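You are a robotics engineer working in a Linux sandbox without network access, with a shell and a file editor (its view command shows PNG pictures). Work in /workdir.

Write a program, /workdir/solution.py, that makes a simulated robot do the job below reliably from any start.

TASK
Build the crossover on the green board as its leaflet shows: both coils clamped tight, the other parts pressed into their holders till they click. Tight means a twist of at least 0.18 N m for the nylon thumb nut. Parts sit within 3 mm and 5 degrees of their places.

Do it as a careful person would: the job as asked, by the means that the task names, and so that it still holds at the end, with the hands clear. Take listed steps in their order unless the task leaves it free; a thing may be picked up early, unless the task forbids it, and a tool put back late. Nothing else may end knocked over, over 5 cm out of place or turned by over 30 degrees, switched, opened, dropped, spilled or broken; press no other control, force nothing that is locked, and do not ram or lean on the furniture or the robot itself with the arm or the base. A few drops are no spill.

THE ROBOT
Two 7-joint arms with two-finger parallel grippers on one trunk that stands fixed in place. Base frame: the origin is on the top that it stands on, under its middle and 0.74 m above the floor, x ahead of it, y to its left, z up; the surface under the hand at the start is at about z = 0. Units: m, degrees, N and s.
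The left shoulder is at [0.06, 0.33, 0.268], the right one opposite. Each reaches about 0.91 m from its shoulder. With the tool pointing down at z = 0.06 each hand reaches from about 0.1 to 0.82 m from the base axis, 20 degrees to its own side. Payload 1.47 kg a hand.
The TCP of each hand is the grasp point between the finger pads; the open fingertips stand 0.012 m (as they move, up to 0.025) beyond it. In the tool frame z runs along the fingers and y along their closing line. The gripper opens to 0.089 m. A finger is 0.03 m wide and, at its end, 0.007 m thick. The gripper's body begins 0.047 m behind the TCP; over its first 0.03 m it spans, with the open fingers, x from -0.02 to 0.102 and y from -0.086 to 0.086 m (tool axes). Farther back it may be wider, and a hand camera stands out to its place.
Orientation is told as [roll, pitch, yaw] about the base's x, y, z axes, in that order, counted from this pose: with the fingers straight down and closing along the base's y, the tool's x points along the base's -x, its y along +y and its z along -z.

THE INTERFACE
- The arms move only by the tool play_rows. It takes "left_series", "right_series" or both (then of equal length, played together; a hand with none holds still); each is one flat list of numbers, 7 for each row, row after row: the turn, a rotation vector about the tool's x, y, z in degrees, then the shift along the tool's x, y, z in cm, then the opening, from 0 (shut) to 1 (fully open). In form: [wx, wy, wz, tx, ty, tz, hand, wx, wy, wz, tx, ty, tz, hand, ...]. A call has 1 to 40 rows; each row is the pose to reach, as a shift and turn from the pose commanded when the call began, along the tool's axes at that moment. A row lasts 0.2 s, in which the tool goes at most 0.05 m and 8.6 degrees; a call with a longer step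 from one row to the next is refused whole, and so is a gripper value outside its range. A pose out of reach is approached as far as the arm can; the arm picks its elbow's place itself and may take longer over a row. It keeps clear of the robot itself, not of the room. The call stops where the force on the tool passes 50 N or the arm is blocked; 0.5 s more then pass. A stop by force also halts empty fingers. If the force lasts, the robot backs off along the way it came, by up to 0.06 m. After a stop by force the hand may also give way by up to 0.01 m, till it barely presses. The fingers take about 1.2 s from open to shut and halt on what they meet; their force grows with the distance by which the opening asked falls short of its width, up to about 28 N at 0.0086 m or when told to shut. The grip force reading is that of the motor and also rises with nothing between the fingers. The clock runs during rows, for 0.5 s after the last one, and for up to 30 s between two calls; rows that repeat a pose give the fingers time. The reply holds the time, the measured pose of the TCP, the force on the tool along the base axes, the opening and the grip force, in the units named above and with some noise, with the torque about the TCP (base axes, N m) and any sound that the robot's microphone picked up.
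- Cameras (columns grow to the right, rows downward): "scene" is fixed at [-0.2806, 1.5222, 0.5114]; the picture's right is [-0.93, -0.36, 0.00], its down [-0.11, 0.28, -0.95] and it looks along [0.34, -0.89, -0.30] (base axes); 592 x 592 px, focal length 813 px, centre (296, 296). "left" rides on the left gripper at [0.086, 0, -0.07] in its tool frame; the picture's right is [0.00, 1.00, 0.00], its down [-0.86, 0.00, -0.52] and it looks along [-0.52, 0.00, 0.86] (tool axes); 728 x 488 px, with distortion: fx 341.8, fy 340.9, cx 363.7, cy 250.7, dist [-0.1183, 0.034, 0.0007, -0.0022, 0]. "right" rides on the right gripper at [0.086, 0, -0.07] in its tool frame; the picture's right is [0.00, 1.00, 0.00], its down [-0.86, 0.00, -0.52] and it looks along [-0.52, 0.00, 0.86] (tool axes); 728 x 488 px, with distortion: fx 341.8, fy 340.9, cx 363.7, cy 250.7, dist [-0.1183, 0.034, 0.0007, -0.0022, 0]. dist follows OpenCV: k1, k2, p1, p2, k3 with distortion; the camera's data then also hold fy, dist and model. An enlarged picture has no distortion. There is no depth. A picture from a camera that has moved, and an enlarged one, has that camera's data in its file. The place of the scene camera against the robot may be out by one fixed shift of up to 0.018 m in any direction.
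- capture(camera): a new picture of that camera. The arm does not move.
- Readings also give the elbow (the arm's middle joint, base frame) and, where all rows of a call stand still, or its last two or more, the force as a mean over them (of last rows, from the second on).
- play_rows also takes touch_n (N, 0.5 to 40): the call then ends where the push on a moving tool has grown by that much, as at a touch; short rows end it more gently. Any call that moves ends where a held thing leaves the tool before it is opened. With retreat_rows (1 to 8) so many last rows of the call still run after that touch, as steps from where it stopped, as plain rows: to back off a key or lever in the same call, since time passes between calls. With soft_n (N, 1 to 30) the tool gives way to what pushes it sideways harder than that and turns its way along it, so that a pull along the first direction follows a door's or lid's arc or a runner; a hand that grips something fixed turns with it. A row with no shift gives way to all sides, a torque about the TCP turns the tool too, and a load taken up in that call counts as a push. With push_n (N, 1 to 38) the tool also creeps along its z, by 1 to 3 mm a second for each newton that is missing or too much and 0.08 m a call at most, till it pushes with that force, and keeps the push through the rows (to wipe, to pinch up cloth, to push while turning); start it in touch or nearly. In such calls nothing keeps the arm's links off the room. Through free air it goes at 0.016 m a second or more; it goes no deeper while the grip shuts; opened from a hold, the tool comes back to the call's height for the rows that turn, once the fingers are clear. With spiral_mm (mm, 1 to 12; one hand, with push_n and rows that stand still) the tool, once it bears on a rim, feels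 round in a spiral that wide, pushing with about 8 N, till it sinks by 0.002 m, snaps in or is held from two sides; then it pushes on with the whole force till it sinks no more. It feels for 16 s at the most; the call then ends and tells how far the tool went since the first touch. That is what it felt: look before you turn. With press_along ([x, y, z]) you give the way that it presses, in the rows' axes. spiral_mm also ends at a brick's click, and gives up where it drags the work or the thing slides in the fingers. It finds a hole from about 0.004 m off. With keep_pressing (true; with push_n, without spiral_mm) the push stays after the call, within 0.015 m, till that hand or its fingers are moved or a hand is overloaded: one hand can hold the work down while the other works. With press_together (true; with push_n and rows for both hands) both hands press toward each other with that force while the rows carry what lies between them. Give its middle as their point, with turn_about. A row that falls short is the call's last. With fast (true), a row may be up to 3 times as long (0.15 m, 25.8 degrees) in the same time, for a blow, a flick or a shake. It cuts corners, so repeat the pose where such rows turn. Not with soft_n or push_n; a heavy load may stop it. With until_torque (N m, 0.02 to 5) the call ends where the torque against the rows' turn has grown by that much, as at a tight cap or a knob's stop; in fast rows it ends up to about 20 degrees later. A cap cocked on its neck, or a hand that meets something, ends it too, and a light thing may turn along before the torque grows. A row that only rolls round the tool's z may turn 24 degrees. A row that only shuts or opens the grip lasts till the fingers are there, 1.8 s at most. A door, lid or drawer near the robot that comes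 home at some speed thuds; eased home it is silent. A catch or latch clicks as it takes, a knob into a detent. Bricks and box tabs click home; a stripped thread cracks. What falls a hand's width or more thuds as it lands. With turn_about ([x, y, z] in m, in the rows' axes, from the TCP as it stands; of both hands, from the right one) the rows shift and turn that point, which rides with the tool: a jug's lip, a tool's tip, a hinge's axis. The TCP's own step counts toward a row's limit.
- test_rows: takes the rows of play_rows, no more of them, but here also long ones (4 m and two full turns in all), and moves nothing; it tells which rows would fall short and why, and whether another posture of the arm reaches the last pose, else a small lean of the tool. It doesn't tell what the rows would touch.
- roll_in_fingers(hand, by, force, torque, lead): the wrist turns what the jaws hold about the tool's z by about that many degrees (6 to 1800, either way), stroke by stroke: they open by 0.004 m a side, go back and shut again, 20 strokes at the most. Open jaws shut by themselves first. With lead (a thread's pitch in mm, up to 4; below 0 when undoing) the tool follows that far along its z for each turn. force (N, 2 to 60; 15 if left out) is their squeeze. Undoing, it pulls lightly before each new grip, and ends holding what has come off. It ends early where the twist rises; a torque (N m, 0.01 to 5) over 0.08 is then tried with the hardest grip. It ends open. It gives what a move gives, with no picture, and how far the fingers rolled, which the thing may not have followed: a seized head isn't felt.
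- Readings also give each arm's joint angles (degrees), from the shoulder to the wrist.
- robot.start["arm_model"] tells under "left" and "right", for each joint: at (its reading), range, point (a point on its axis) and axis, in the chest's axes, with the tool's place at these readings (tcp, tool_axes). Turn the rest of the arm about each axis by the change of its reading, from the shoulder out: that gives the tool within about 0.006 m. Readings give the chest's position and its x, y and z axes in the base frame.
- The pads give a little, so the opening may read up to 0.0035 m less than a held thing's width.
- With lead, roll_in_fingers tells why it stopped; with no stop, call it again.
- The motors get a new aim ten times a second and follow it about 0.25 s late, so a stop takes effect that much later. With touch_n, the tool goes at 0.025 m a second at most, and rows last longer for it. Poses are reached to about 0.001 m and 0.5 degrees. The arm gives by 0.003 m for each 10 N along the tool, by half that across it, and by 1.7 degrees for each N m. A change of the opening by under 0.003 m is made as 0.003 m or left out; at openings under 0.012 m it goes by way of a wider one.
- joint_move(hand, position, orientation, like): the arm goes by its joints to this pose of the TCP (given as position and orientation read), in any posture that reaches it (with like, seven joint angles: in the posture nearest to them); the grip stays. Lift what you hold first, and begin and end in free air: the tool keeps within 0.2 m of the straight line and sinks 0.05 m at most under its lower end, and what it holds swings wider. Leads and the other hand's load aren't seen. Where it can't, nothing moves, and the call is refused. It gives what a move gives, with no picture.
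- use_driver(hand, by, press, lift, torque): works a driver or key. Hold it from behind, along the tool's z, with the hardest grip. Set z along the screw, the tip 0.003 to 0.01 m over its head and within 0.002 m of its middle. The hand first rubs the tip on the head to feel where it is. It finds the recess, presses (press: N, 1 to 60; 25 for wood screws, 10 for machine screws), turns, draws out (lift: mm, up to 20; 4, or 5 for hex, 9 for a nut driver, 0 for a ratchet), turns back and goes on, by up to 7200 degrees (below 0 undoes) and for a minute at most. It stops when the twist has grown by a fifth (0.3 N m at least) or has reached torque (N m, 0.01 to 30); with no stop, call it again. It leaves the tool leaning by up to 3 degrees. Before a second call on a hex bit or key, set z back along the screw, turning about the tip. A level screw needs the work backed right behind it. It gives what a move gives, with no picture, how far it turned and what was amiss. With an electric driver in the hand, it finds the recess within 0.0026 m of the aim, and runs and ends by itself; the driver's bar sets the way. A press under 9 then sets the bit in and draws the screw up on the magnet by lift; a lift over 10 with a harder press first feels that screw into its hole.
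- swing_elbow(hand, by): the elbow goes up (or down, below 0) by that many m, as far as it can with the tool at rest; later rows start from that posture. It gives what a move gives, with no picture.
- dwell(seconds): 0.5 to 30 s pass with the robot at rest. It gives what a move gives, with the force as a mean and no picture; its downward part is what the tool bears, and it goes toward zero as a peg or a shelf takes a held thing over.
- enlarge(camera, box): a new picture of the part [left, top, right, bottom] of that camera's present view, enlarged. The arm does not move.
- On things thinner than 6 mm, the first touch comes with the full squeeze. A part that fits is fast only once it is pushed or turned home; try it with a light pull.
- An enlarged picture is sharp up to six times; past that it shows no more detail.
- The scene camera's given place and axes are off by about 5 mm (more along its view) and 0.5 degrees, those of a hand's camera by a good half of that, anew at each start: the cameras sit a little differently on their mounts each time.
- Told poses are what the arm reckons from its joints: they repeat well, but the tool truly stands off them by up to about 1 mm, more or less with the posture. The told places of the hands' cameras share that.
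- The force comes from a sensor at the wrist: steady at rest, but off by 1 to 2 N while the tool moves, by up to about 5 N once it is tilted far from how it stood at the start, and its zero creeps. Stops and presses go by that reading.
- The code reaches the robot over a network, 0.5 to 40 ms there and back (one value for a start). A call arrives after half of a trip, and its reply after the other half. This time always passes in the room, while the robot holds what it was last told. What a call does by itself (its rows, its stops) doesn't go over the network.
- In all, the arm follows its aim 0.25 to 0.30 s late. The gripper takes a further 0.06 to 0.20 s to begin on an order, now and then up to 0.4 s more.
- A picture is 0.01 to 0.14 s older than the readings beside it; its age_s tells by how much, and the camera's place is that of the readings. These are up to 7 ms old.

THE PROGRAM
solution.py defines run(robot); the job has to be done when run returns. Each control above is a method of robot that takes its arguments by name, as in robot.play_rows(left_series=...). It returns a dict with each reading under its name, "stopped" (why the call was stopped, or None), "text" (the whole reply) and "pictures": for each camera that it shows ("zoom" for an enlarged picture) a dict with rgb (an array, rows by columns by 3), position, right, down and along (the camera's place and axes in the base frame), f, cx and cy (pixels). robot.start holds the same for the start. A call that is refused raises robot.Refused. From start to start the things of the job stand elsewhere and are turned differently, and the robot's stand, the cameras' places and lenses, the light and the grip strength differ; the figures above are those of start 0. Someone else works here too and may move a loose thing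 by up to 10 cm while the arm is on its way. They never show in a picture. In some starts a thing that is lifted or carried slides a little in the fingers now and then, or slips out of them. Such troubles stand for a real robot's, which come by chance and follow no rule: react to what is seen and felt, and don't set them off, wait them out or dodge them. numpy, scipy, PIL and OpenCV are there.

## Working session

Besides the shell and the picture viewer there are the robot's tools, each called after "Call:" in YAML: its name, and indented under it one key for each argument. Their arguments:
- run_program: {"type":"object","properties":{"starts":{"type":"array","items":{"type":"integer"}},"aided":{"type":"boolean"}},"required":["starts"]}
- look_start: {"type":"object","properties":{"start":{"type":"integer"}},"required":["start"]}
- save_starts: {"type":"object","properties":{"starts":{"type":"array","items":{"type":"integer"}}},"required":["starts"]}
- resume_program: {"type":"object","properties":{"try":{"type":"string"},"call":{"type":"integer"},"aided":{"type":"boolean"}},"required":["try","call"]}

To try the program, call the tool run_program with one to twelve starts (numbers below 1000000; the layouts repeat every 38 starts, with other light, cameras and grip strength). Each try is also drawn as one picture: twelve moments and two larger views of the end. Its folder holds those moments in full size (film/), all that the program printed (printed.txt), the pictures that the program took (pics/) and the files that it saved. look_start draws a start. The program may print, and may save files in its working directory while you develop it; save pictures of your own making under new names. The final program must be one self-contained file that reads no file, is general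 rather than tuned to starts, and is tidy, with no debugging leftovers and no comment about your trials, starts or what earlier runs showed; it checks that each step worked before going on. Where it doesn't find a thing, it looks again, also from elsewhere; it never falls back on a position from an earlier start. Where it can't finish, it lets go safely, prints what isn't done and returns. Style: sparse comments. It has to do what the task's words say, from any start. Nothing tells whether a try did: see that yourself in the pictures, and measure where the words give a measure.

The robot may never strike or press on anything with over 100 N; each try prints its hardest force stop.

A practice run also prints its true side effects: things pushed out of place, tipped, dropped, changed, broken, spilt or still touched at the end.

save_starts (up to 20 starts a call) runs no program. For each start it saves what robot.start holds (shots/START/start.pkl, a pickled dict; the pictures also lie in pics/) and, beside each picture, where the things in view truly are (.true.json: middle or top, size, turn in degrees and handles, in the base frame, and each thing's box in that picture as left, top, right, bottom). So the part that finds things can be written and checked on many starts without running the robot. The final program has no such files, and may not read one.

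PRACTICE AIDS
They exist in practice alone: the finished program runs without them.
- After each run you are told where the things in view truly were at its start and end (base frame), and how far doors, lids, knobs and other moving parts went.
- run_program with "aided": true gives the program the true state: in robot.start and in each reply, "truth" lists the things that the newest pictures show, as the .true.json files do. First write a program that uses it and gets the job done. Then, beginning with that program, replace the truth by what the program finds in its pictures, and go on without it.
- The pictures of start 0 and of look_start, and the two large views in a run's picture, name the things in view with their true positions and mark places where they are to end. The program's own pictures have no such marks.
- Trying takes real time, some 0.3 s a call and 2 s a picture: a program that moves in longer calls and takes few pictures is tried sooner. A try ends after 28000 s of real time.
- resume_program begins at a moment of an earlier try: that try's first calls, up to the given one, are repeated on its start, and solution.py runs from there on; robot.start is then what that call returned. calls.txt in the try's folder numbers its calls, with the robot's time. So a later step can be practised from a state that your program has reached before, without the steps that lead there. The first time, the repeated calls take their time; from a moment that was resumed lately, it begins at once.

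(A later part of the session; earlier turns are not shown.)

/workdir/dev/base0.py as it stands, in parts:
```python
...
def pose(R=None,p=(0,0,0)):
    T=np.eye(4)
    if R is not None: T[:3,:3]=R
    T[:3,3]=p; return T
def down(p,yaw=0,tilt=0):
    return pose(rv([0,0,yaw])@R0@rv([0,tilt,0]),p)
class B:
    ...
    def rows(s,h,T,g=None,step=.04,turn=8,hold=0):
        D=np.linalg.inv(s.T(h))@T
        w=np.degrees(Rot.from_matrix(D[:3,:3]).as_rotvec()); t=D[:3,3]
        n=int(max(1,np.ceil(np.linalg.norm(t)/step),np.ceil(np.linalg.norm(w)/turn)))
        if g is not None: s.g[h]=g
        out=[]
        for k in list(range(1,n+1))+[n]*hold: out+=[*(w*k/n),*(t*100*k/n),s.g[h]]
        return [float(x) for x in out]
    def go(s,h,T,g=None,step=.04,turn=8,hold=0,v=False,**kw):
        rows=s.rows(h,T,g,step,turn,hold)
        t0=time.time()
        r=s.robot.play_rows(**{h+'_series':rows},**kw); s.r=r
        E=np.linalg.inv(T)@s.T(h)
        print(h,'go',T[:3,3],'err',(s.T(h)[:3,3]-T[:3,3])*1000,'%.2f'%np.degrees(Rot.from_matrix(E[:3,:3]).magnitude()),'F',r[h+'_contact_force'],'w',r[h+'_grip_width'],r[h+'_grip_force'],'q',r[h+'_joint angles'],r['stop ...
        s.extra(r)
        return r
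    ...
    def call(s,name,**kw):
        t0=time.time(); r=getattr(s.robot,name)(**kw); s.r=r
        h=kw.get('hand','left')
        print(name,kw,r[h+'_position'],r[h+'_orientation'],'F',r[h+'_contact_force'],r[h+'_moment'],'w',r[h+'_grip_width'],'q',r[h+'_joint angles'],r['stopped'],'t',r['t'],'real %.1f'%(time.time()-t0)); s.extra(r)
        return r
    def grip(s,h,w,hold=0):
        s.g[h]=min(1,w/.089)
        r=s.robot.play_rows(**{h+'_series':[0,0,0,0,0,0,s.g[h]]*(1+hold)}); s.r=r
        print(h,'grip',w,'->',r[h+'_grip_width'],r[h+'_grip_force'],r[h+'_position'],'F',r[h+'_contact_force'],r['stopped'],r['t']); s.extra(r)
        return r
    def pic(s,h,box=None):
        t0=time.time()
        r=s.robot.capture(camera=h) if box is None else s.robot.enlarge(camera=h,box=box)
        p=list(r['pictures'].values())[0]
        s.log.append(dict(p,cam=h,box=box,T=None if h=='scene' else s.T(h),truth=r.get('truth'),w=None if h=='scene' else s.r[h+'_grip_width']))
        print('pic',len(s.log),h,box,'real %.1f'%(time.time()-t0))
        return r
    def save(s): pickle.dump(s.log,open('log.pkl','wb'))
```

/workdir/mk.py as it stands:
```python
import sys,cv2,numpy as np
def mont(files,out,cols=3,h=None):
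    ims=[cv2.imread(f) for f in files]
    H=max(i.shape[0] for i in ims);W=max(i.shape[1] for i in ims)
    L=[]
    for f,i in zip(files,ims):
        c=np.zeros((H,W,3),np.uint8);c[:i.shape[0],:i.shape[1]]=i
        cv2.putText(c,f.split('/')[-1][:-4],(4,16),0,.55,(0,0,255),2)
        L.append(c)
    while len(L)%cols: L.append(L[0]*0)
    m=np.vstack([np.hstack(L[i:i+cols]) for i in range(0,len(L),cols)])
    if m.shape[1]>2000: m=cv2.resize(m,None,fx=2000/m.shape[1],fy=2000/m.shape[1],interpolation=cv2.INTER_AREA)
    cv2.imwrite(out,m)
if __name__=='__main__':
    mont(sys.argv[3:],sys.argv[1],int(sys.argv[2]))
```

```bash
cd /workdir; grep -v '^pic\|>' runs/005_start1/printed.txt | cut -c1-210 | head -38; P=runs/005_start1/pics; python3 mk.py view/a.jpg 3 $P/00[2468]_zoom.png $P/009_zoom.png $P/01[0-4]_zoom.png $P/015_left.png $P/019_left.png
```

```text
left go [0.3 0.4 0.3] err [-0.1  0.2 -0.1] 0.14 F [0.1, 0.2, -0.1] w 0.0888 0.1 q [40.0, -60.7, -33.4, 140.5, -28.7, 94.8, -160.5] None t 1.7 real 0.9
right go [ 0.3  -0.03  0.25] err [-0.5  0.  -0.3] 0.14 F [0.1, 0.0, 0.1] w 0.0888 0.0 q [55.9, -17.3, -4.0, 131.0, -1.4, 66.3, -127.4] None t 3.1 real 0.6
right go [ 0.3  -0.03  0.2 ] err [ 0.6  0.  -0.1] 0.25 F [0.0, 0.0, 0.1] w 0.0888 0.0 q [43.9, -14.4, 7.0, 136.6, 2.2, 57.9, -40.4] None t 6.1 real 1.2
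right go [ 0.3  -0.03  0.2 ] err [0.1 0.  0. ] 0.44 F [0.1, 0.3, 0.1] w 0.0888 0.2 q [32.4, -15.6, 18.0, 137.2, 5.6, 57.3, 46.6] None t 9.2 real 1.3
right go [ 0.3  -0.03  0.2 ] err [-0.2  0.7  0.1] 0.20 F [0.3, 0.0, 0.1] w 0.0888 0.0 q [22.4, -16.2, 27.5, 136.6, 8.6, 58.3, 134.4] None t 12.3 real 1.3
right go [ 0.3  -0.03  0.2 ] err [ 0.1 -1.   0.5] 0.22 F [0.1, 0.0, 0.0] w 0.0888 0.1 q [33.2, -15.5, 17.0, 137.0, 5.4, 57.8, 46.8] None t 15.4 real 1.1
right go [ 0.3  -0.03  0.2 ] err [-0.2  0.7 -0.4] 0.25 F [0.3, 0.1, -0.1] w 0.0888 0.0 q [43.2, -14.5, 7.7, 136.8, 2.4, 57.6, -40.7] None t 18.3 real 1.2
right go [ 0.3  -0.03  0.2 ] err [-0.1 -0.3  0.4] 0.14 F [0.2, 0.1, 0.0] w 0.0888 0.0 q [52.6, -14.7, -1.2, 137.0, -0.3, 57.6, -128.5] None t 21.3 real 1.4
right go [ 0.29 -0.12  0.1 ] err [-0.8 -0.1  0. ] 0.10 F [0.2, 0.0, 0.0] w 0.0888 0.1 q [50.5, -18.5, -8.6, 158.9, -4.2, 39.4, -134.3] None t 22.7 real 0.7
right go [ 0.29 -0.03  0.1 ] err [ 0.5 -0.1 -0.4] 0.33 F [0.1, 0.0, 0.0] w 0.0888 0.1 q [55.5, -4.8, -3.0, 145.7, -0.6, 39.3, -126.9] None t 23.9 real 0.6
right go [0.29 0.06 0.1 ] err [-0.2  0.2  0.4] 0.33 F [0.4, 0.1, 0.0] w 0.0888 0.3 q [58.3, 7.8, 1.2, 130.3, -0.4, 42.2, -120.1] None t 25.1 real 0.6
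right go [0.36 0.06 0.1 ] err [ 1.1 -0.8  0.3] 0.32 F [0.0, -0.3, -0.1] w 0.0888 0.2 q [52.9, 13.9, -0.7, 122.2, 0.4, 43.6, -128.0] None t 26.3 real 0.5
right go [ 0.36 -0.03  0.1 ] err [-0.6  0.2 -0.5] 0.10 F [0.5, 0.1, 0.1] w 0.0888 0.1 q [47.7, 3.0, -2.7, 136.8, 0.4, 40.3, -135.3] None t 27.7 real 0.5
right go [ 0.36 -0.12  0.1 ] err [-0.4 -0.2  0. ] 0.22 F [0.0, -0.2, -0.3] w 0.0888 0.1 q [42.1, -7.4, -7.3, 148.7, -1.2, 38.6, -144.3] None t 28.9 real 0.6
right go [ 0.25 -0.15  0.2 ] err [0.4 0.3 0.5] 0.42 F [0.1, 0.0, 0.2] w 0.0888 0.1 q [47.8, -42.5, -3.7, 157.1, -3.0, 65.0, -133.8] None t 30.3 real 0.6
right go [ 0.15 -0.02  0.2 ] err [-0.3  0.7 -0.9] 0.58 F [0.2, 0.3, 0.0] w 0.0888 0.0 q [58.7, -27.5, 14.0, 147.0, 7.5, 60.6, -112.5] None t 32.0 real 0.8
left go [0.36 0.4  0.1 ] err [-0.6  0.8 -0.1] 0.33 F [-0.1, 0.1, -0.1] w 0.0888 0.0 q [25.2, -24.1, -41.1, 158.7, -23.9, 42.5, -85.4] None t 36.0 real 1.6
left go [0.36 0.42 0.04] err [-0.5 -0.4 -0.3] 0.35 F [-0.2, 0.0, -0.2] w 0.0888 0.0 q [31.4, -8.7, -51.4, 160.5, -15.2, 26.0, -96.1] None t 38.4 real 0.5
left go [0.36 0.42 0.  ] err [ 0.8 -0.2 12.2] 0.32 F [-0.1, 0.6, 0.8] w 0.0888 0.4 q [36.9, 1.4, -52.7, 160.8, 4.1, 18.3, -109.3] stopped in row 16 (left hand): the force on the tool changed by as much as was a
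left go [0.36 0.42 0.05] err [0.  0.3 0.6] 0.45 F [0.0, 0.3, -0.1] w 0.0888 0.1 q [27.7, -11.9, -48.3, 160.5, -18.6, 28.4, -93.8] None t 42.9 real 0.6
left go [0.36 0.42 0.04] err [0.1 0.  0.3] 0.50 F [0.1, 0.1, 0.1] w 0.07 0.0 q [29.5, -8.8, -49.7, 160.8, -15.4, 25.3, -95.6] None t 45.4 real 0.4
left go [0.36 0.42 0.  ] err [-0.4  0.5 18.8] 0.17 F [0.0, 0.1, 0.4] w 0.07 0.6 q [34.0, -1.5, -51.6, 161.2, -3.7, 19.6, -104.0] stopped in row 13 (left hand): the force on the tool changed by as much as was as
left go [0.36 0.42 0.05] err [ 0.4 -0.2 -0.3] 0.10 F [0.1, 0.1, 0.1] w 0.07 0.0 q [29.1, -11.5, -49.5, 160.2, -18.6, 28.5, -93.4] None t 49.3 real 0.6
left go [0.36 0.42 0.04] err [-0.4 -0.1  0.4] 0.00 F [0.0, 0.3, 0.0] w 0.0501 0.1 q [30.7, -8.8, -50.8, 160.6, -15.9, 25.9, -95.3] None t 51.8 real 0.3
left go [0.36 0.42 0.  ] err [ 0.4  0.2 23. ] 0.00 F [-0.3, 0.3, 0.6] w 0.0501 0.0 q [34.7, -2.8, -52.8, 160.9, -6.4, 21.0, -102.1] stopped in row 11 (left hand): the force on the tool changed by as much as was
left go [0.36 0.42 0.05] err [-0.4 -0.5 -0.6] 0.10 F [0.1, 0.1, -0.1] w 0.0501 0.1 q [29.6, -11.7, -50.0, 160.3, -19.1, 28.6, -92.9] None t 55.3 real 0.5
left go [0.36 0.42 0.04] err [-0.6 -0.4  0.1] 0.24 F [-0.1, 0.2, 0.0] w 0.03 0.0 q [31.5, -8.8, -51.4, 160.5, -16.1, 26.1, -95.2] None t 57.8 real 0.3
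left go [0.36 0.42 0.  ] err [ 0.6  0.1 25.1] 0.17 F [-0.1, 0.0, 0.9] w 0.03 0.0 q [35.0, -3.6, -53.5, 160.8, -8.0, 21.6, -101.0] stopped in row 10 (left hand): the force on the tool changed by as much as was a
left go [0.36 0.42 0.05] err [-0.9  0.   0.3] 0.14 F [0.1, 0.3, 0.1] w 0.03 0.2 q [29.7, -12.1, -50.3, 160.3, -19.7, 28.9, -92.7] None t 61.2 real 0.6
left go [0.36 0.42 0.04] err [ 0.   0.1 -0.7] 0.17 F [0.0, 0.0, 0.0] w 0.0148 0.0 q [32.1, -8.6, -52.1, 160.4, -15.9, 25.8, -95.4] None t 63.7 real 0.4
left go [0.36 0.42 0.  ] err [ 0.6 -0.1 25.6] 0.17 F [-0.4, 0.1, 0.8] w 0.0148 0.0 q [35.5, -3.7, -54.0, 160.7, -8.3, 21.7, -100.8] stopped in row 9 (left hand): the force on the tool changed by as much as was 
left go [0.36 0.42 0.05] err [-0.4  0.3 -0.9] 0.57 F [0.1, 0.1, -0.1] w 0.0148 0.1 q [30.4, -11.8, -51.2, 160.3, -18.5, 28.5, -93.4] None t 67.0 real 0.5
left go [0.36 0.42 0.04] err [-0.1  0.  -0.3] 0.17 F [0.1, -0.1, -0.2] w 0.0 22.7 q [32.1, -8.8, -52.2, 160.5, -16.3, 25.9, -95.1] None t 69.5 real 0.4
left go [0.36 0.42 0.  ] err [ 0.7 -0.1 24.5] 0.14 F [-0.1, 0.3, 0.2] w 0.0 22.2 q [35.8, -3.5, -54.2, 160.8, -7.9, 21.3, -101.1] stopped in row 10 (left hand): the force on the tool changed by as much as was a
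left go [0.36 0.42 0.05] err [-0.5 -0.3 -0.1] 0.17 F [0.1, 0.3, -0.1] w 0.0 22.7 q [30.3, -12.2, -51.0, 160.3, -20.0, 28.7, -92.5] None t 72.8 real 0.5[ WARN:0@0.038] global loadsave.cpp:275 findDecoder imread_('runs/005_start1/pics/009_zoom.png'): can't open/read file: check file path/integrity
[ WARN:0@0.050] global loadsave.cpp:275 findDecoder imread_('runs/005_start1/pics/015_left.png'): can't open/read file: check file path/integrity
[ WARN:0@0.050] global loadsave.cpp:275 findDecoder imread_('runs/005_start1/pics/019_left.png'): can't open/read file: check file path/integrity
Traceback (most recent call last):
  File "/workdir/mk.py", line 15, in <module>
    mont(sys.argv[3:],sys.argv[1],int(sys.argv[2]))
    ~~~~^^^^^^^^^^^^^^^^^^^^^^^^^^^^^^^^^^^^^^^^^^^
  File "/workdir/mk.py", line 4, in mont
    H=max(i.shape[0] for i in ims);W=max(i.shape[1] for i in ims)
  File "/workdir/mk.py", line 4, in <genexpr>
    H=max(i.shape[0] for i in ims);W=max(i.shape[1] for i in ims)
          ^^^^^^^
AttributeError: 'NoneType' object has no attribute 'shape'
```

View /workdir/view/a.jpg

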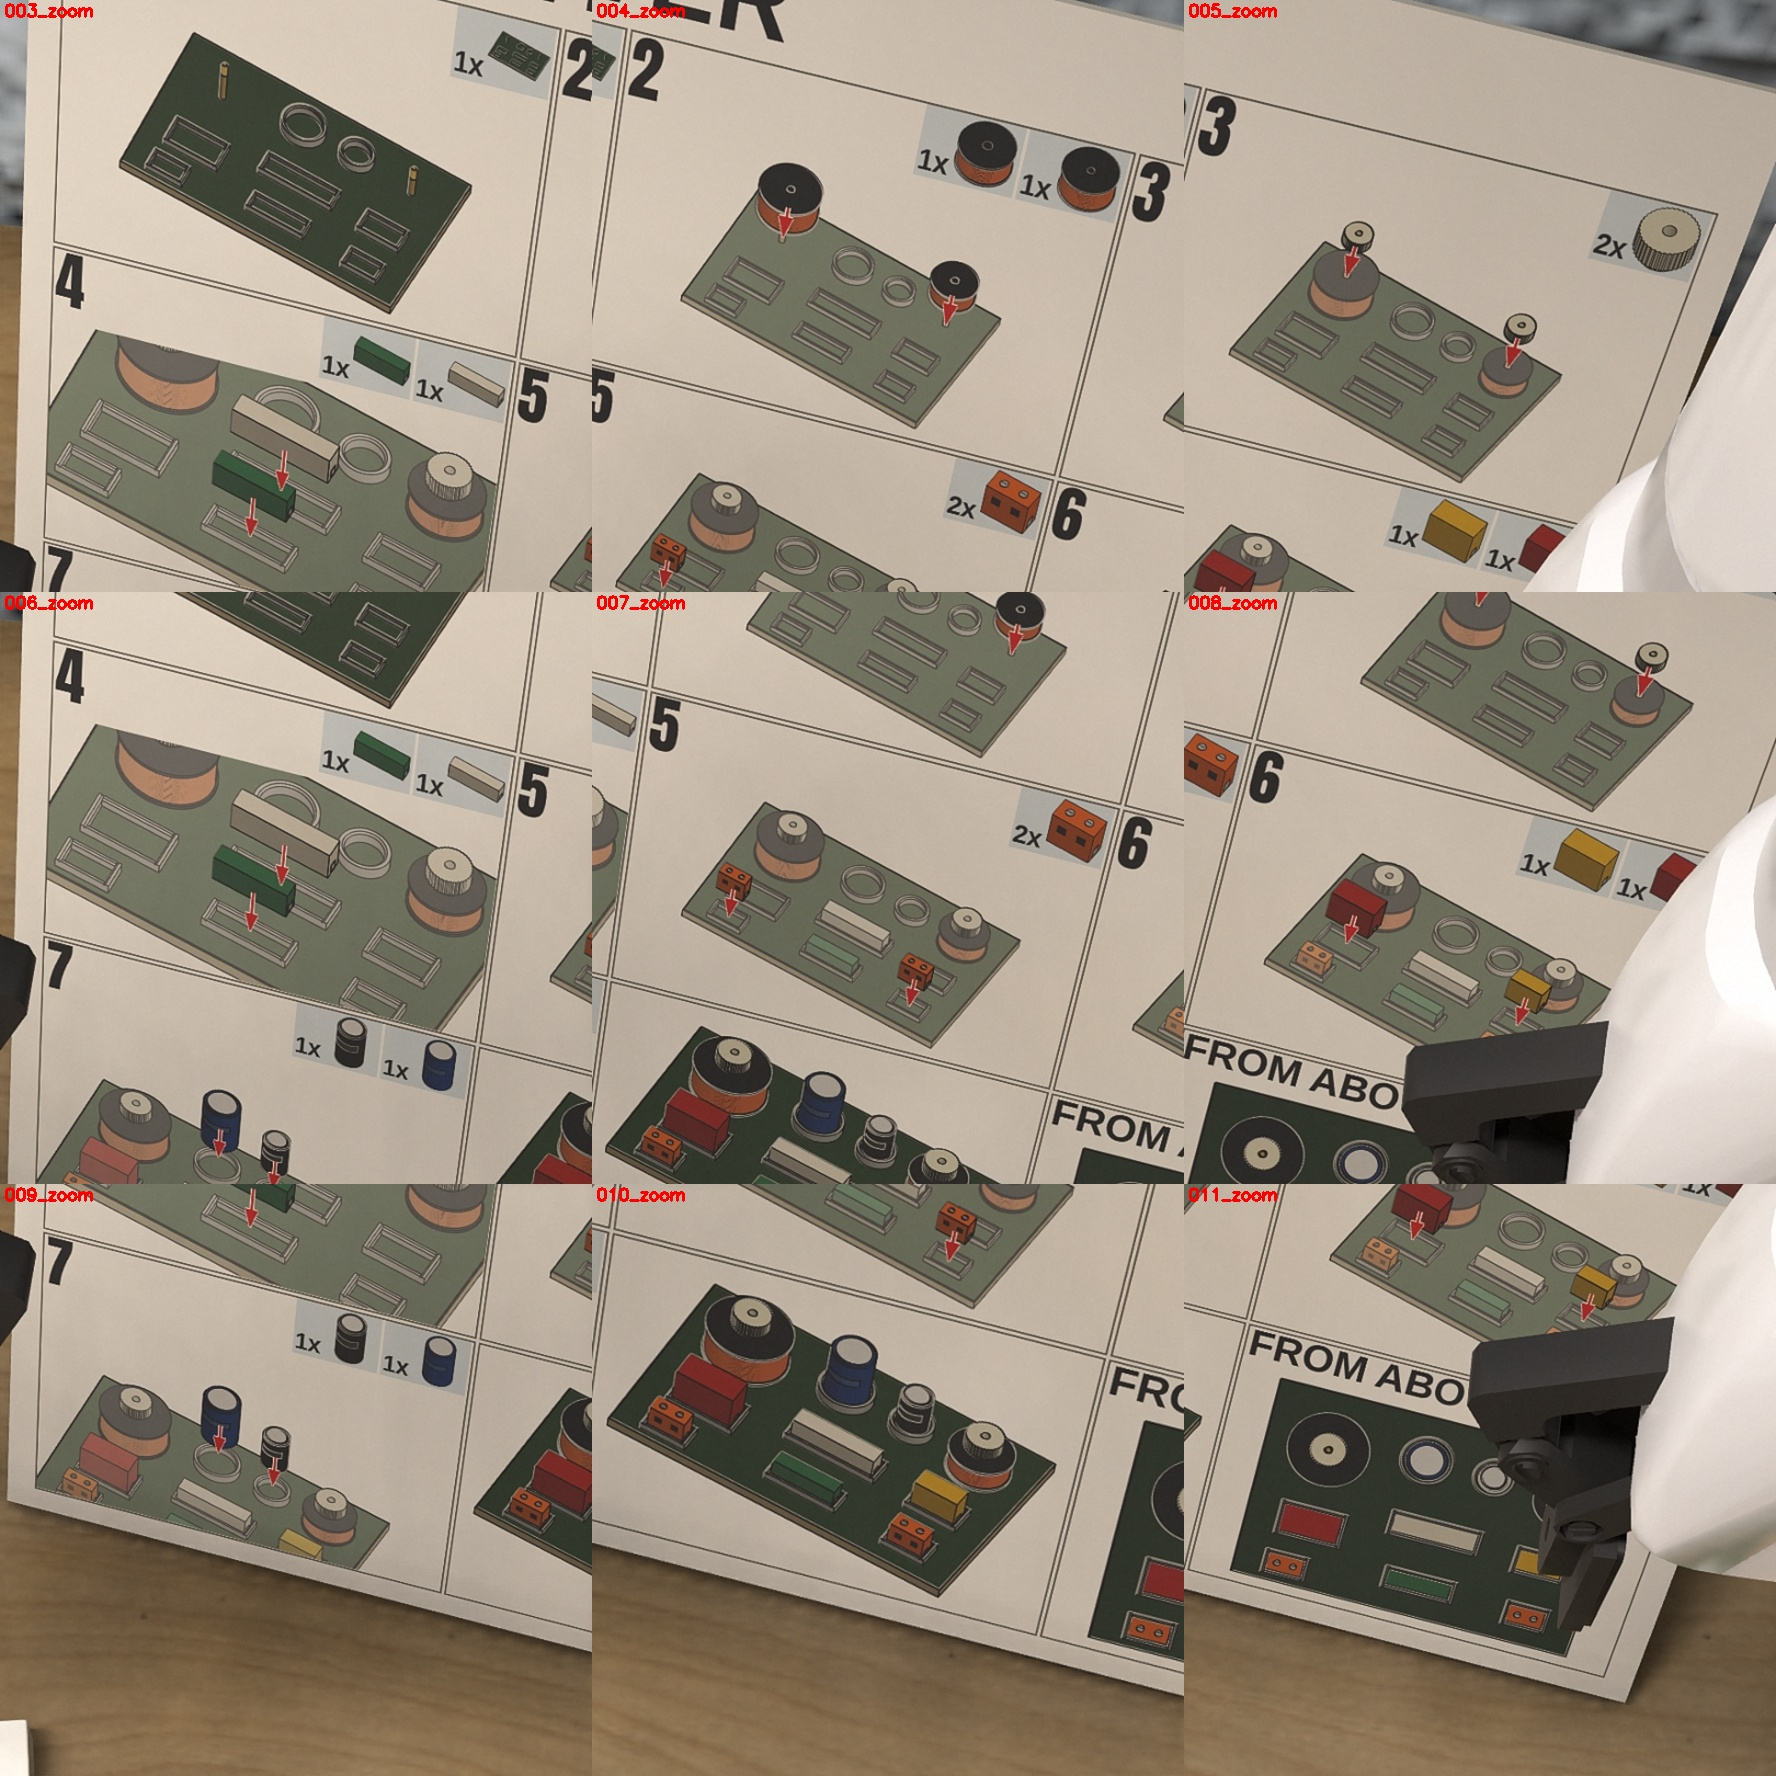

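```bash
cd /workdir; ls runs/005_start1/ runs/005_start1/pics | tr '\n' ' '; cat > vl.py <<'E'
import sys,pickle,cv2,numpy as np
def show(ims,out='view/a.jpg',cols=3,names=None,maxw=1800):
    H=max(i.shape[0] for i in ims);W=max(i.shape[1] for i in ims)
    L=[]
    for k,i in enumerate(ims):
        c=np.zeros((H,W,3),np.uint8);c[:i.shape[0],:i.shape[1]]=i[:,:,::-1] if i.ndim==3 else i[:,:,None]
        cv2.putText(c,str(names[k] if names else k),(4,16),0,.55,(0,0,255),2)
        L.append(c)
    cols=min(cols,len(L))
    while len(L)%cols: L.append(L[0]*0)
    m=np.vstack([np.hstack(L[i:i+cols]) for i in range(0,len(L),cols)])
    if m.shape[1]>maxw: m=cv2.resize(m,None,fx=maxw/m.shape[1],fy=maxw/m.shape[1],interpolation=cv2.INTER_AREA)
    cv2.imwrite(out,m)
if __name__=='__main__':
    L=pickle.load(open(sys.argv[1]+'/log.pkl','rb')); idx=[int(x) for x in sys.argv[3:]] or range(len(L))
    show([L[i]['rgb'] for i in idx],cols=int(sys.argv[2]),names=list(idx))
E
python3 vl.py runs/005_start1 3 0 1 3 8 9 10 11 12 13 14 16 19
```

```text
runs/005_start1/: calls.txt film film.png log.pkl pics printed.txt solution.py  runs/005_start1/pics: 000_left.json 000_left.png 000_right.json 000_right.png 000_scene.json 000_scene.png 003_right.json 003_right.png 004_zoom.json 004_zoom.png 007_right.json 007_right.png 008_zoom.json 008_zoom.png 010_right.json 010_right.png 011_zoom.json 011_zoom.png 014_right.json 014_right.png 015_zoom.json 015_zoom.png 021_zoom.json 021_zoom.png 024_zoom.json 024_zoom.png 026_zoom.json 026_zoom.png 028_zoom.json 028_zoom.png 030_zoom.json 030_zoom.png 033_zoom.json 033_zoom.png 040_left.json 040_left.png 046_left.json 046_left.png 052_left.json 052_left.png 058_left.json 058_left.png 064_left.json 064_left.png 070_left.json 070_left.png 
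```

View /workdir/view/a.jpg

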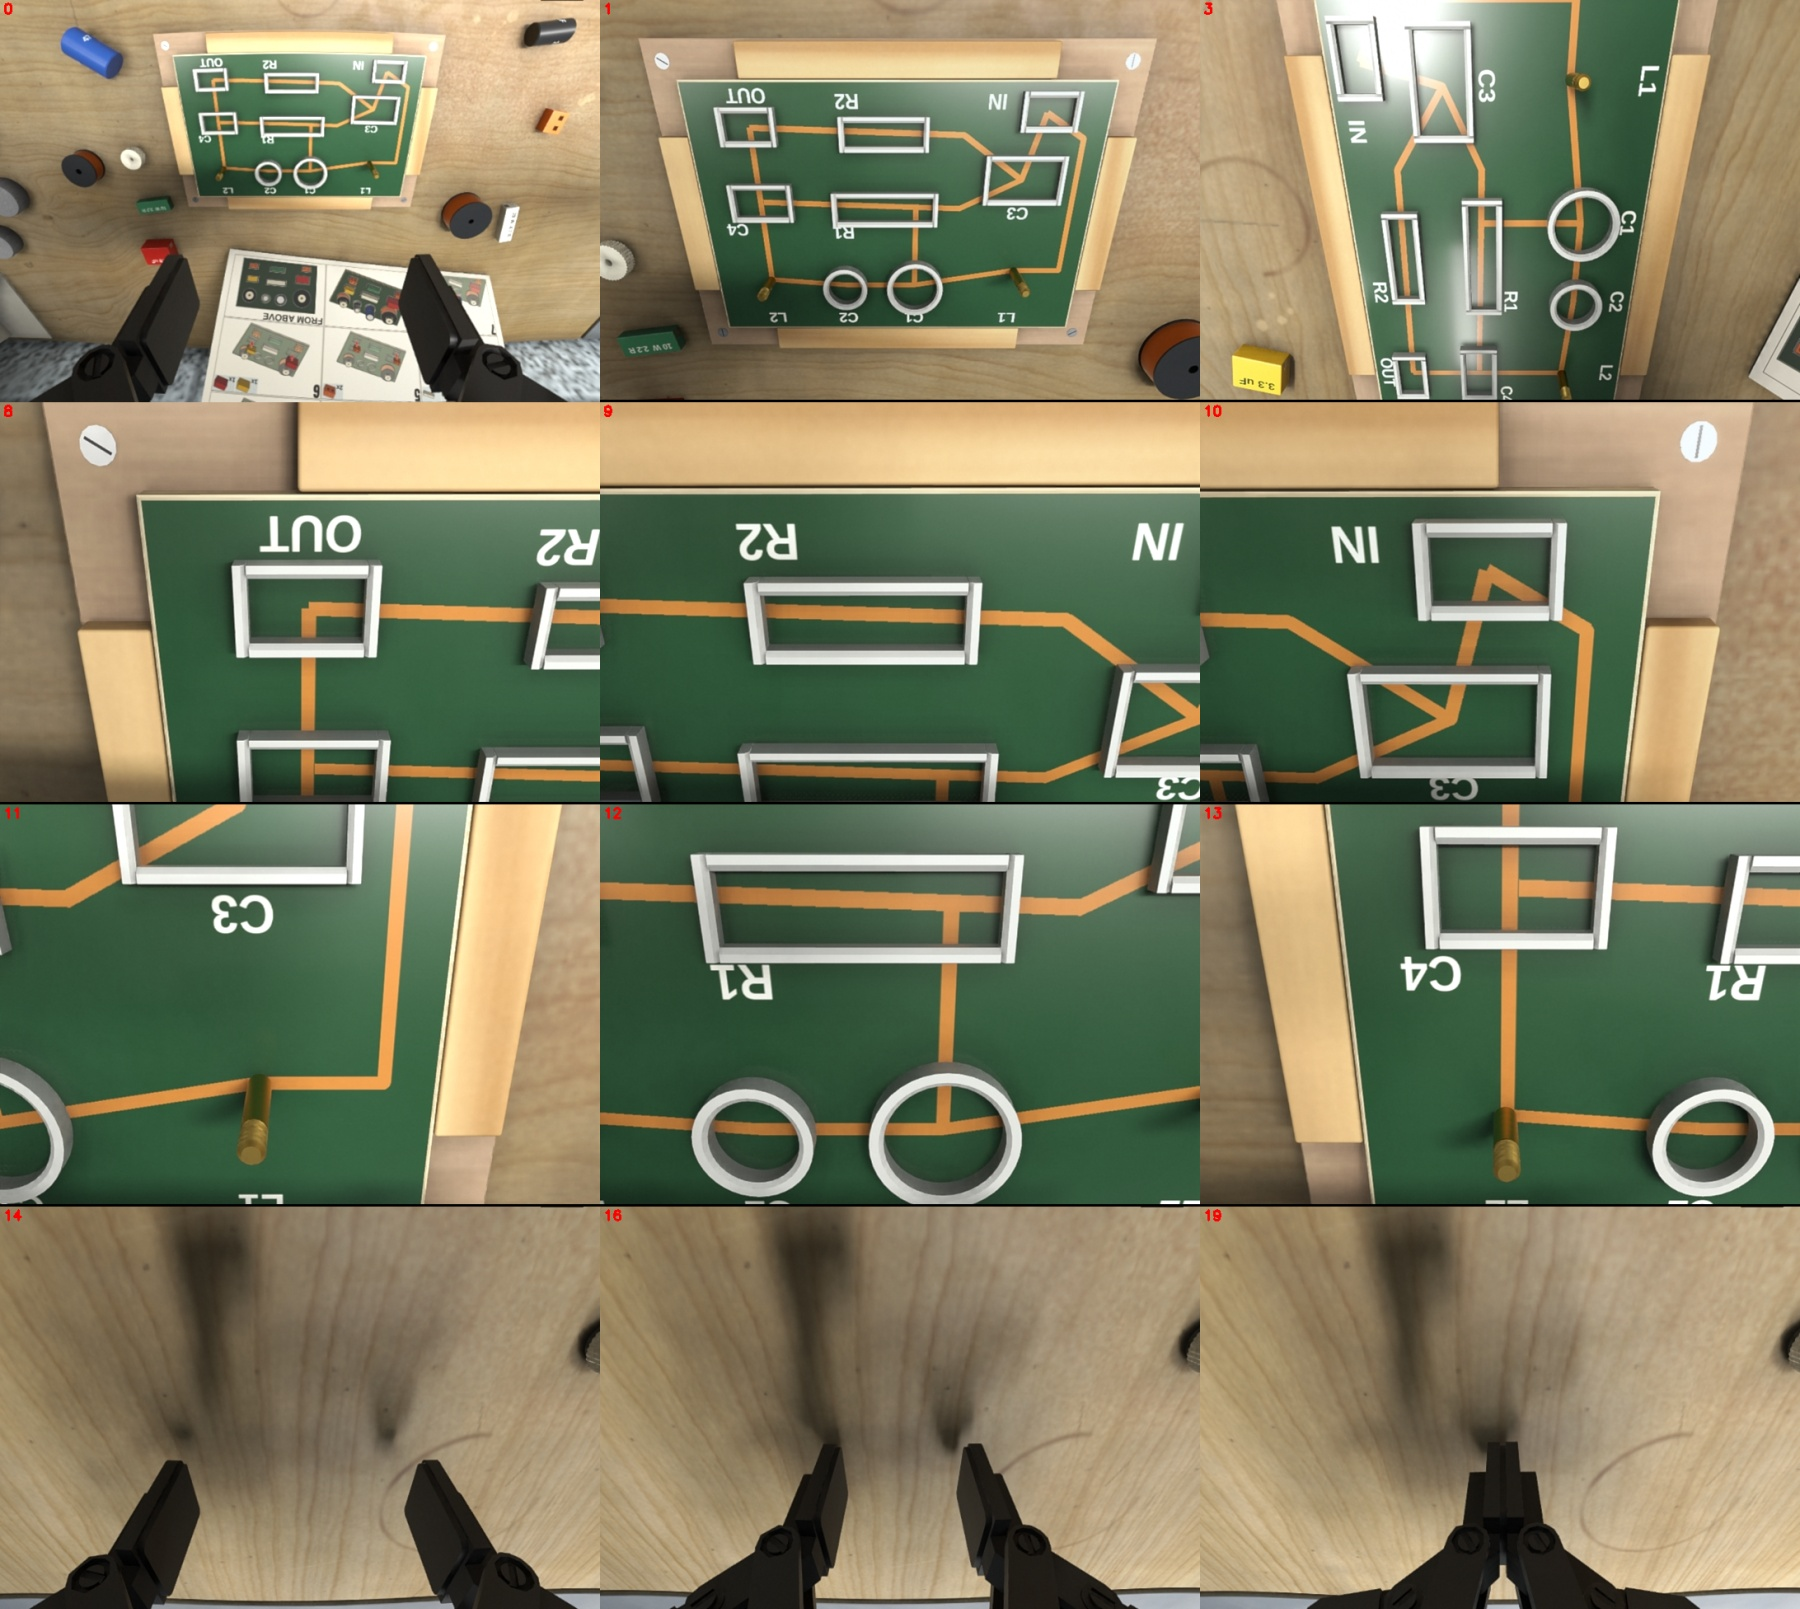

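```bash
cd /workdir; cat > dev/vis0.py <<'E'
import numpy as np, cv2, pickle, sys
sys.path.insert(0,'/workdir'); sys.path.insert(0,'/workdir/dev')
from base0 import *
from vl import show
from scipy.ndimage import map_coordinates, gaussian_filter1d
def camT(p):
    R=np.array([p['right'],p['down'],p['along']]).T
    u,s,vt=np.linalg.svd(R); return pose(u@vt,p['position'])
def dpose(x): return pose(Rot.from_rotvec(x[3:6]).as_matrix(),x[:3])
def proj(p,P,T=None):
    T=camT(p) if T is None else T
    q=(P-T[:3,3])@T[:3,:3]; x=q[...,0]/q[...,2]; y=q[...,1]/q[...,2]
    if 'dist' in p:
        k1,k2,p1,p2,k3=p['dist']; r=x*x+y*y; s=1+r*(k1+r*(k2+r*k3))
        x,y=x*s+2*p1*x*y+p2*(r+2*x*x),y*s+p1*(r+2*y*y)+2*p2*x*y
    return np.stack([p['f']*x+p['cx'],p.get('fy',p['f'])*y+p['cy']],-1)
def ortho(p,c,half,z,res,T=None):
    xs=c[0]+np.arange(half[0],-half[0],-res); ys=c[1]+np.arange(half[1],-half[1],-res)
    X,Y=np.meshgrid(xs,ys,indexing='ij'); uv=proj(p,np.stack([X,Y,X*0+z],-1),T).astype(np.float32)
    return cv2.remap(p['rgb'],uv[...,0],uv[...,1],cv2.INTER_LINEAR)
E
python3 - <<'E'
import sys; sys.path.insert(0,'/workdir/dev')
from vis0 import *
L=pickle.load(open('runs/005_start1/log.pkl','rb'))
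for p in L[:3]+L[8:10]+L[14:15]:
    print({k:v for k,v in p.items() if k in('f','fy','cx','cy','box')}); print((np.linalg.inv(p['T'])@camT(p))[:3])
ims=[ortho(L[1],(.3,-.03),(.1,.14),.025,.00025)]
im=ims[0]
for k in range(0,im.shape[1],80): cv2.line(im,(k,0),(k,8),(255,0,0),1); cv2.putText(im,'%d'%(140-k/4),(k,20),0,.4,(255,0,0))
for k in range(0,im.shape[0],80): cv2.line(im,(0,k),(8,k),(255,0,0),1); cv2.putText(im,'%d'%(100-k/4),(10,k),0,.4,(255,0,0))
show(ims,cols=1)
E
```

```text
{'f': 341.8, 'cx': 363.7, 'cy': 250.7, 'fy': 340.9, 'box': None}
[[-0.0011 -0.8571 -0.5152  0.0845]
 [ 1.     -0.0014  0.     -0.0001]
 [-0.0007 -0.5152  0.8571 -0.07  ]]
{'f': 563.2, 'cx': 360.7, 'cy': 417.5, 'box': [164, 20, 564, 290]}
[[-0.0009 -0.8571 -0.5151  0.0845]
 [ 1.     -0.0014  0.0005 -0.0002]
 [-0.0011 -0.5151  0.8571 -0.0701]]
{'f': 341.8, 'cx': 363.7, 'cy': 250.7, 'fy': 340.9, 'box': None}
[[-0.0017 -0.8559 -0.5172  0.0863]
 [ 1.     -0.0003 -0.0027  0.0019]
 [ 0.0022 -0.5172  0.8559 -0.0701]]
{'f': 779.2, 'cx': 361.3, 'cy': 463.7, 'box': [214, 60, 514, 260]}
[[-0.0002 -0.857  -0.5153  0.0842]
 [ 1.     -0.0003  0.0002 -0.0002]
 [-0.0003 -0.5153  0.857  -0.0699]]
{'f': 779.2, 'cx': 361.3, 'cy': 463.7, 'box': [214, 60, 514, 260]}
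[[-0.0014 -0.8566 -0.516   0.0842]
 [ 1.     -0.0009 -0.0012  0.0002]
 [ 0.0006 -0.516   0.8566 -0.0702]]
{'f': 341.8, 'cx': 363.7, 'cy': 250.7, 'fy': 340.9, 'box': None}
[[-0.0008 -0.856  -0.517   0.0872]
 [ 1.     -0.0009  0.      0.0004]
 [-0.0005 -0.517   0.856  -0.0696]]
```

View /workdir/view/a.jpg

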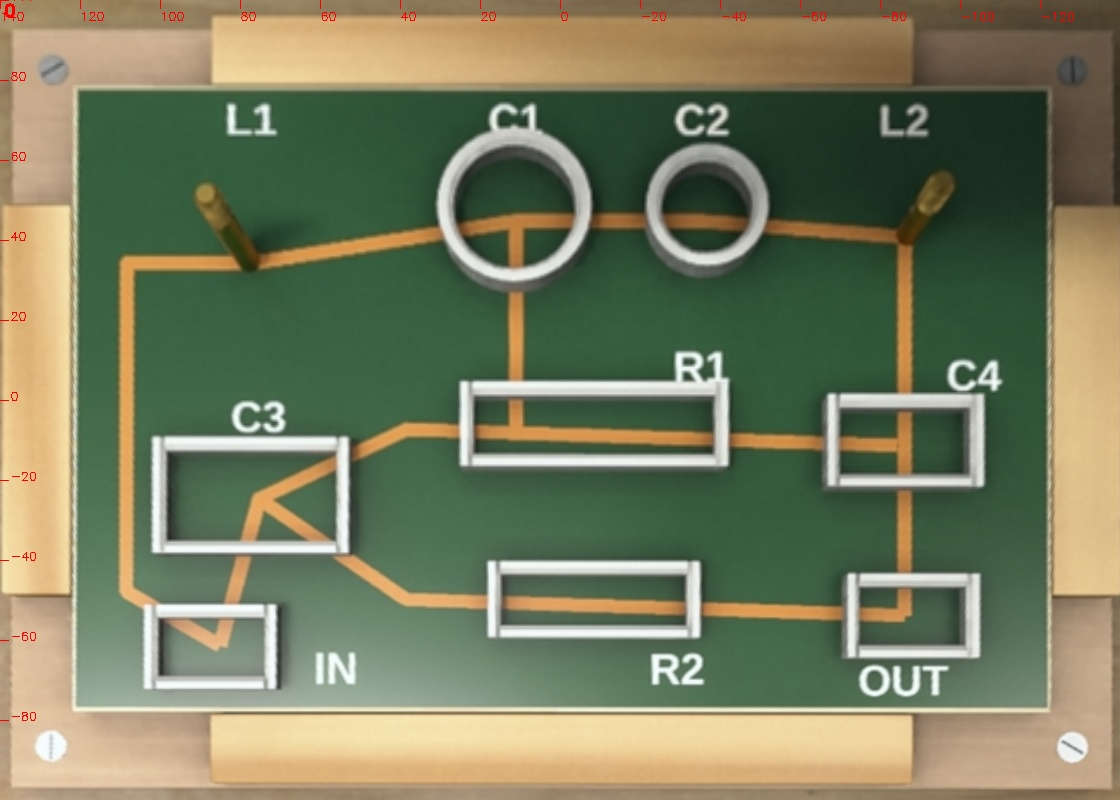

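```bash
cd /workdir; cat > dev/e2.py <<'E'
def tip(w): return np.sqrt(.055**2-(w/2-.0085)**2)-.0295
def frame(x,z,p):
    x=np.array(x,float);z=np.array(z,float);x/=np.linalg.norm(x);z/=np.linalg.norm(z)
    return pose(np.array([x,np.cross(z,x),z]).T,p)
def run(robot):
    b=B(robot); h='right'
    b.go('left',down([.3,.4,.3]))
    b.go(h,down([.3,-.03,.2],-90))
    for k in range(3):
        r=robot.capture(camera=h); p=r['pictures'][h]; print(p['position'],p['right'],p['along'],r.get('right_position'),r.get('right_orientation'),r.get('t'),repr(r['text'][:60]))
    for k in range(2): b.call('dwell',seconds=.5); print(b.r['right_position'],b.r['right_orientation'])
    T=down([.3,-.03,.15],-90)
    for k in range(5): b.go(h,T,hold=1)
    T=down([.3,-.1,.15],-60)
    for k in range(3): b.go(h,T,hold=3)
    for k in range(4): b.go(h,b.T(h)@pose(None,[.0003,0,0]))
    for Tt in (down([.9,0,.1],-90),down([.3,-.1,.15],60),down([.05,-.418,.03],-90),down([0.03,0,.03],-90),down([.3,.4,.3],-90),down([.3,0,-.1],-90)):
        t0=time.time();r=robot.test_rows(right_series=b.rows(h,Tt,step=1,turn=90)); print('TEST',Tt[:3,3],{k:v for k,v in r.items() if k not in('truth',)},'%.1f'%(time.time()-t0))
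    # handover geometry, A = left, B = right
    P=np.array([.3,0,.18]); n=np.array([0,1,1.])/2**.5; u=np.array([0,-1,1.])/2**.5
    TA=frame(-u,-n,P+n*(tip(.026)-.006)-u*.017)
    b.grip('left',.026,2)
    b.go('left',down([.3,.15,.25],-90+60)); b.go('left',TA,hold=1)
    b.grip('right',.03,2)
    TB=lambda d:frame([1,0,0],-u,P+u*(tip(.014)+d))
    for d in (.1,.05,.03,.02,.01,.005,.001):
        b.go('right',TB(d),step=.02,hold=1)
    b.pic('right');b.pic('left');b.pic('scene',[200,120,440,360])
    b.grip('right',.014,2)
    b.grip('left',.04,2)
    b.go('left',TA@pose(None,[0,0,-.05]))
    b.save()
E
cat dev/base0.py dev/e2.py > solution.py
```

```text
(no output)
```

Call:
run_program:
  starts: [1]

```text
start 1: the program ran to its end; ended at 44 s after 42 calls; force stops 0; side effects: none; picture: runs/006_start1/film.png
truly, at the start (base frame, m): large coil middle [0.412, 0.196, 0.014], turned 63.0 degrees; small coil middle [0.344, -0.303, 0.01], turned 62.0 degrees; nylon thumb nut middle [0.331, -0.232, 0.008], turned 147.0 degrees; nylon thumb nut middle [0.226, 0.364, 0.008], turned -178.0 degrees; ceramic resistor middle [0.429, 0.269, 0.007], turned -169.0 degrees; ceramic resistor middle [0.4, -0.224, 0.006], turned 98.0 degrees; terminal plug middle [0.081, -0.203, 0.007], turned -161.0 degrees; terminal plug middle [0.282, 0.272, 0.007], turned 172.0 degrees; film capacitor middle [0.478, -0.236, 0.011], turned 93.0 degrees; film capacitor middle [0.137, -0.124, 0.008], turned -15.0 degrees; round capacitor middle [0.215, -0.24, 0.015], turned -35.0 degrees; round capacitor middle [0.193, 0.223, 0.011], turned 7.0 degrees; crossover board middle [0.3, -0.03, 0.035], turned -90.0 degrees; crossover leaflet middle [0.601, 0.062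, 0.133], turned -98.0 degrees; felt pad middle [0.385, -0.44, 0.01], turned 90.0 degrees
truly, at the end (base frame, m): large coil middle [0.412, 0.196, 0.014], turned 63.0 degrees; small coil middle [0.344, -0.303, 0.01], turned 62.0 degrees; nylon thumb nut middle [0.331, -0.232, 0.008], turned 147.0 degrees; nylon thumb nut middle [0.226, 0.364, 0.008], turned -178.0 degrees; ceramic resistor middle [0.429, 0.269, 0.007], turned -169.0 degrees; ceramic resistor middle [0.4, -0.224, 0.006], turned 98.0 degrees; terminal plug middle [0.081, -0.203, 0.007], turned -161.0 degrees; terminal plug middle [0.282, 0.272, 0.007], turned 172.0 degrees; film capacitor middle [0.478, -0.236, 0.011], turned 93.0 degrees; film capacitor middle [0.137, -0.124, 0.008], turned -15.0 degrees; round capacitor middle [0.215, -0.24, 0.015], turned -35.0 degrees; round capacitor middle [0.193, 0.223, 0.011], turned 7.0 degrees; crossover board middle [0.3, -0.03, 0.035], turned -90.0 degrees; crossover leaflet middle [0.601, 0.062, 0.133], turned -98.0 degrees
 'text': 'every row is in reach', 'every row is in reach': '', 'pictures': {}} 0.1
left grip 0.026 -> 0.0255 0.2 [0.2998, 0.4, 0.3002] F [-0.3, 0.3, 0.1] None 23.3
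left go [0.3  0.15 0.25] err [-0.5 -1.  -1. ] 0.30 F [-0.2, 0.1, -0.1] w 0.0255 0.1 q [65.6, -38.3, -23.2, 144.1, -15.1, 72.5, -158.5] None t 25.4 real 1.1
left go [0.3    0.0257 0.1816] err [-0.2    10.821   5.0626] 6.14 F [0.2, 0.3, -0.4] w 0.0255 0.1 q [110.9, -103.2, -77.2, 158.7, -84.0, 65.4, -175.4] None t 28.0 real 1.3
    > left hand out of reach, approached as far as the arm can: row 10 (row 10: joint 7 at its end (1 is at the shoulder); short by 0.011 m and 6.0 degrees)
right grip 0.03 -> 0.0297 0.0 [0.2999, -0.099, 0.1495] F [0.0, 0.1, 0.1] None 29.9
right go [ 0.3    -0.0887  0.2687] err [0.2    0.5274 0.1726] 0.30 F [0.4, 0.2, -0.3] w 0.0297 0.0 q [28.4, -44.1, -4.3, 158.4, 47.4, 54.7, 0.1] None t 33.9 real 1.8
right go [ 0.3    -0.0534  0.2334] err [-0.1    -0.0279 -0.1721] 0.30 F [0.2, 0.0, -0.3] w 0.0297 0.1 q [33.8, -37.0, -0.4, 160.0, 56.6, 44.2, -4.3] None t 35.2 real 0.6
right go [ 0.3    -0.0392  0.2192] err [-0.5   0.13 -0.53] 0.17 F [0.4, 0.1, -0.2] w 0.0297 0.0 q [36.4, -33.0, 0.4, 159.7, 61.3, 40.6, -7.4] None t 36.2 real 0.7
right go [ 0.3    -0.0322  0.2122] err [0.5    0.0589 0.1411] 0.17 F [0.3, 0.0, -0.5] w 0.0297 0.1 q [37.5, -30.9, 0.8, 159.2, 63.5, 38.9, -8.9] None t 37.2 real 0.4
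right go [ 0.3    -0.0251  0.2051] err [ 0.3    -0.3122  0.6122] 0.17 F [0.2, 0.1, -0.1] w 0.0297 0.0 q [38.7, -29.0, 1.3, 158.8, 65.9, 37.2, -10.4] None t 38.1 real 0.5
right go [ 0.3    -0.0216  0.2016] err [-0.3     0.5523 -0.3523] 0.24 F [0.5, 0.0, -0.3] w 0.0297 0.0 q [39.3, -27.8, 1.8, 158.6, 67.1, 36.1, -11.4] None t 39.1 real 0.4
right go [ 0.3    -0.0187  0.1987] err [ 0.3    -0.2761  0.1761] 0.24 F [0.4, 0.1, -0.4] w 0.0297 0.1 q [39.7, -27.0, 1.8, 158.3, 68.0, 35.6, -12.1] None t 40.0 real 0.4
pic 1 right None real 1.0
pic 2 left None real 0.7
pic 3 scene [200, 120, 440, 360] real 0.6
right grip 0.014 -> 0.0137 0.0 [0.3003, -0.0191, 0.1988] F [0.4, 0.1, -0.4] None 41.8
left grip 0.04 -> 0.0395 0.0 [0.3004, 0.0367, 0.1868] F [0.3, 0.4, -0.4] None 43.3
left go [0.3   0.061 0.217] err [  0.1    -22.1343 -25.3927] 5.56 F [-0.1, 0.5, -0.3] w 0.0395 0.0 q [113.7, -115.7, -75.2, 158.4, -87.6, 77.2, -175.5] None t 44.2 real 0.5
    > left hand out of reach, approached as far as the arm can: row 1 (row 1: joint 2, 7 at its end (1 is at the shoulder); short by 0.034 m and 6.0 degrees)
```

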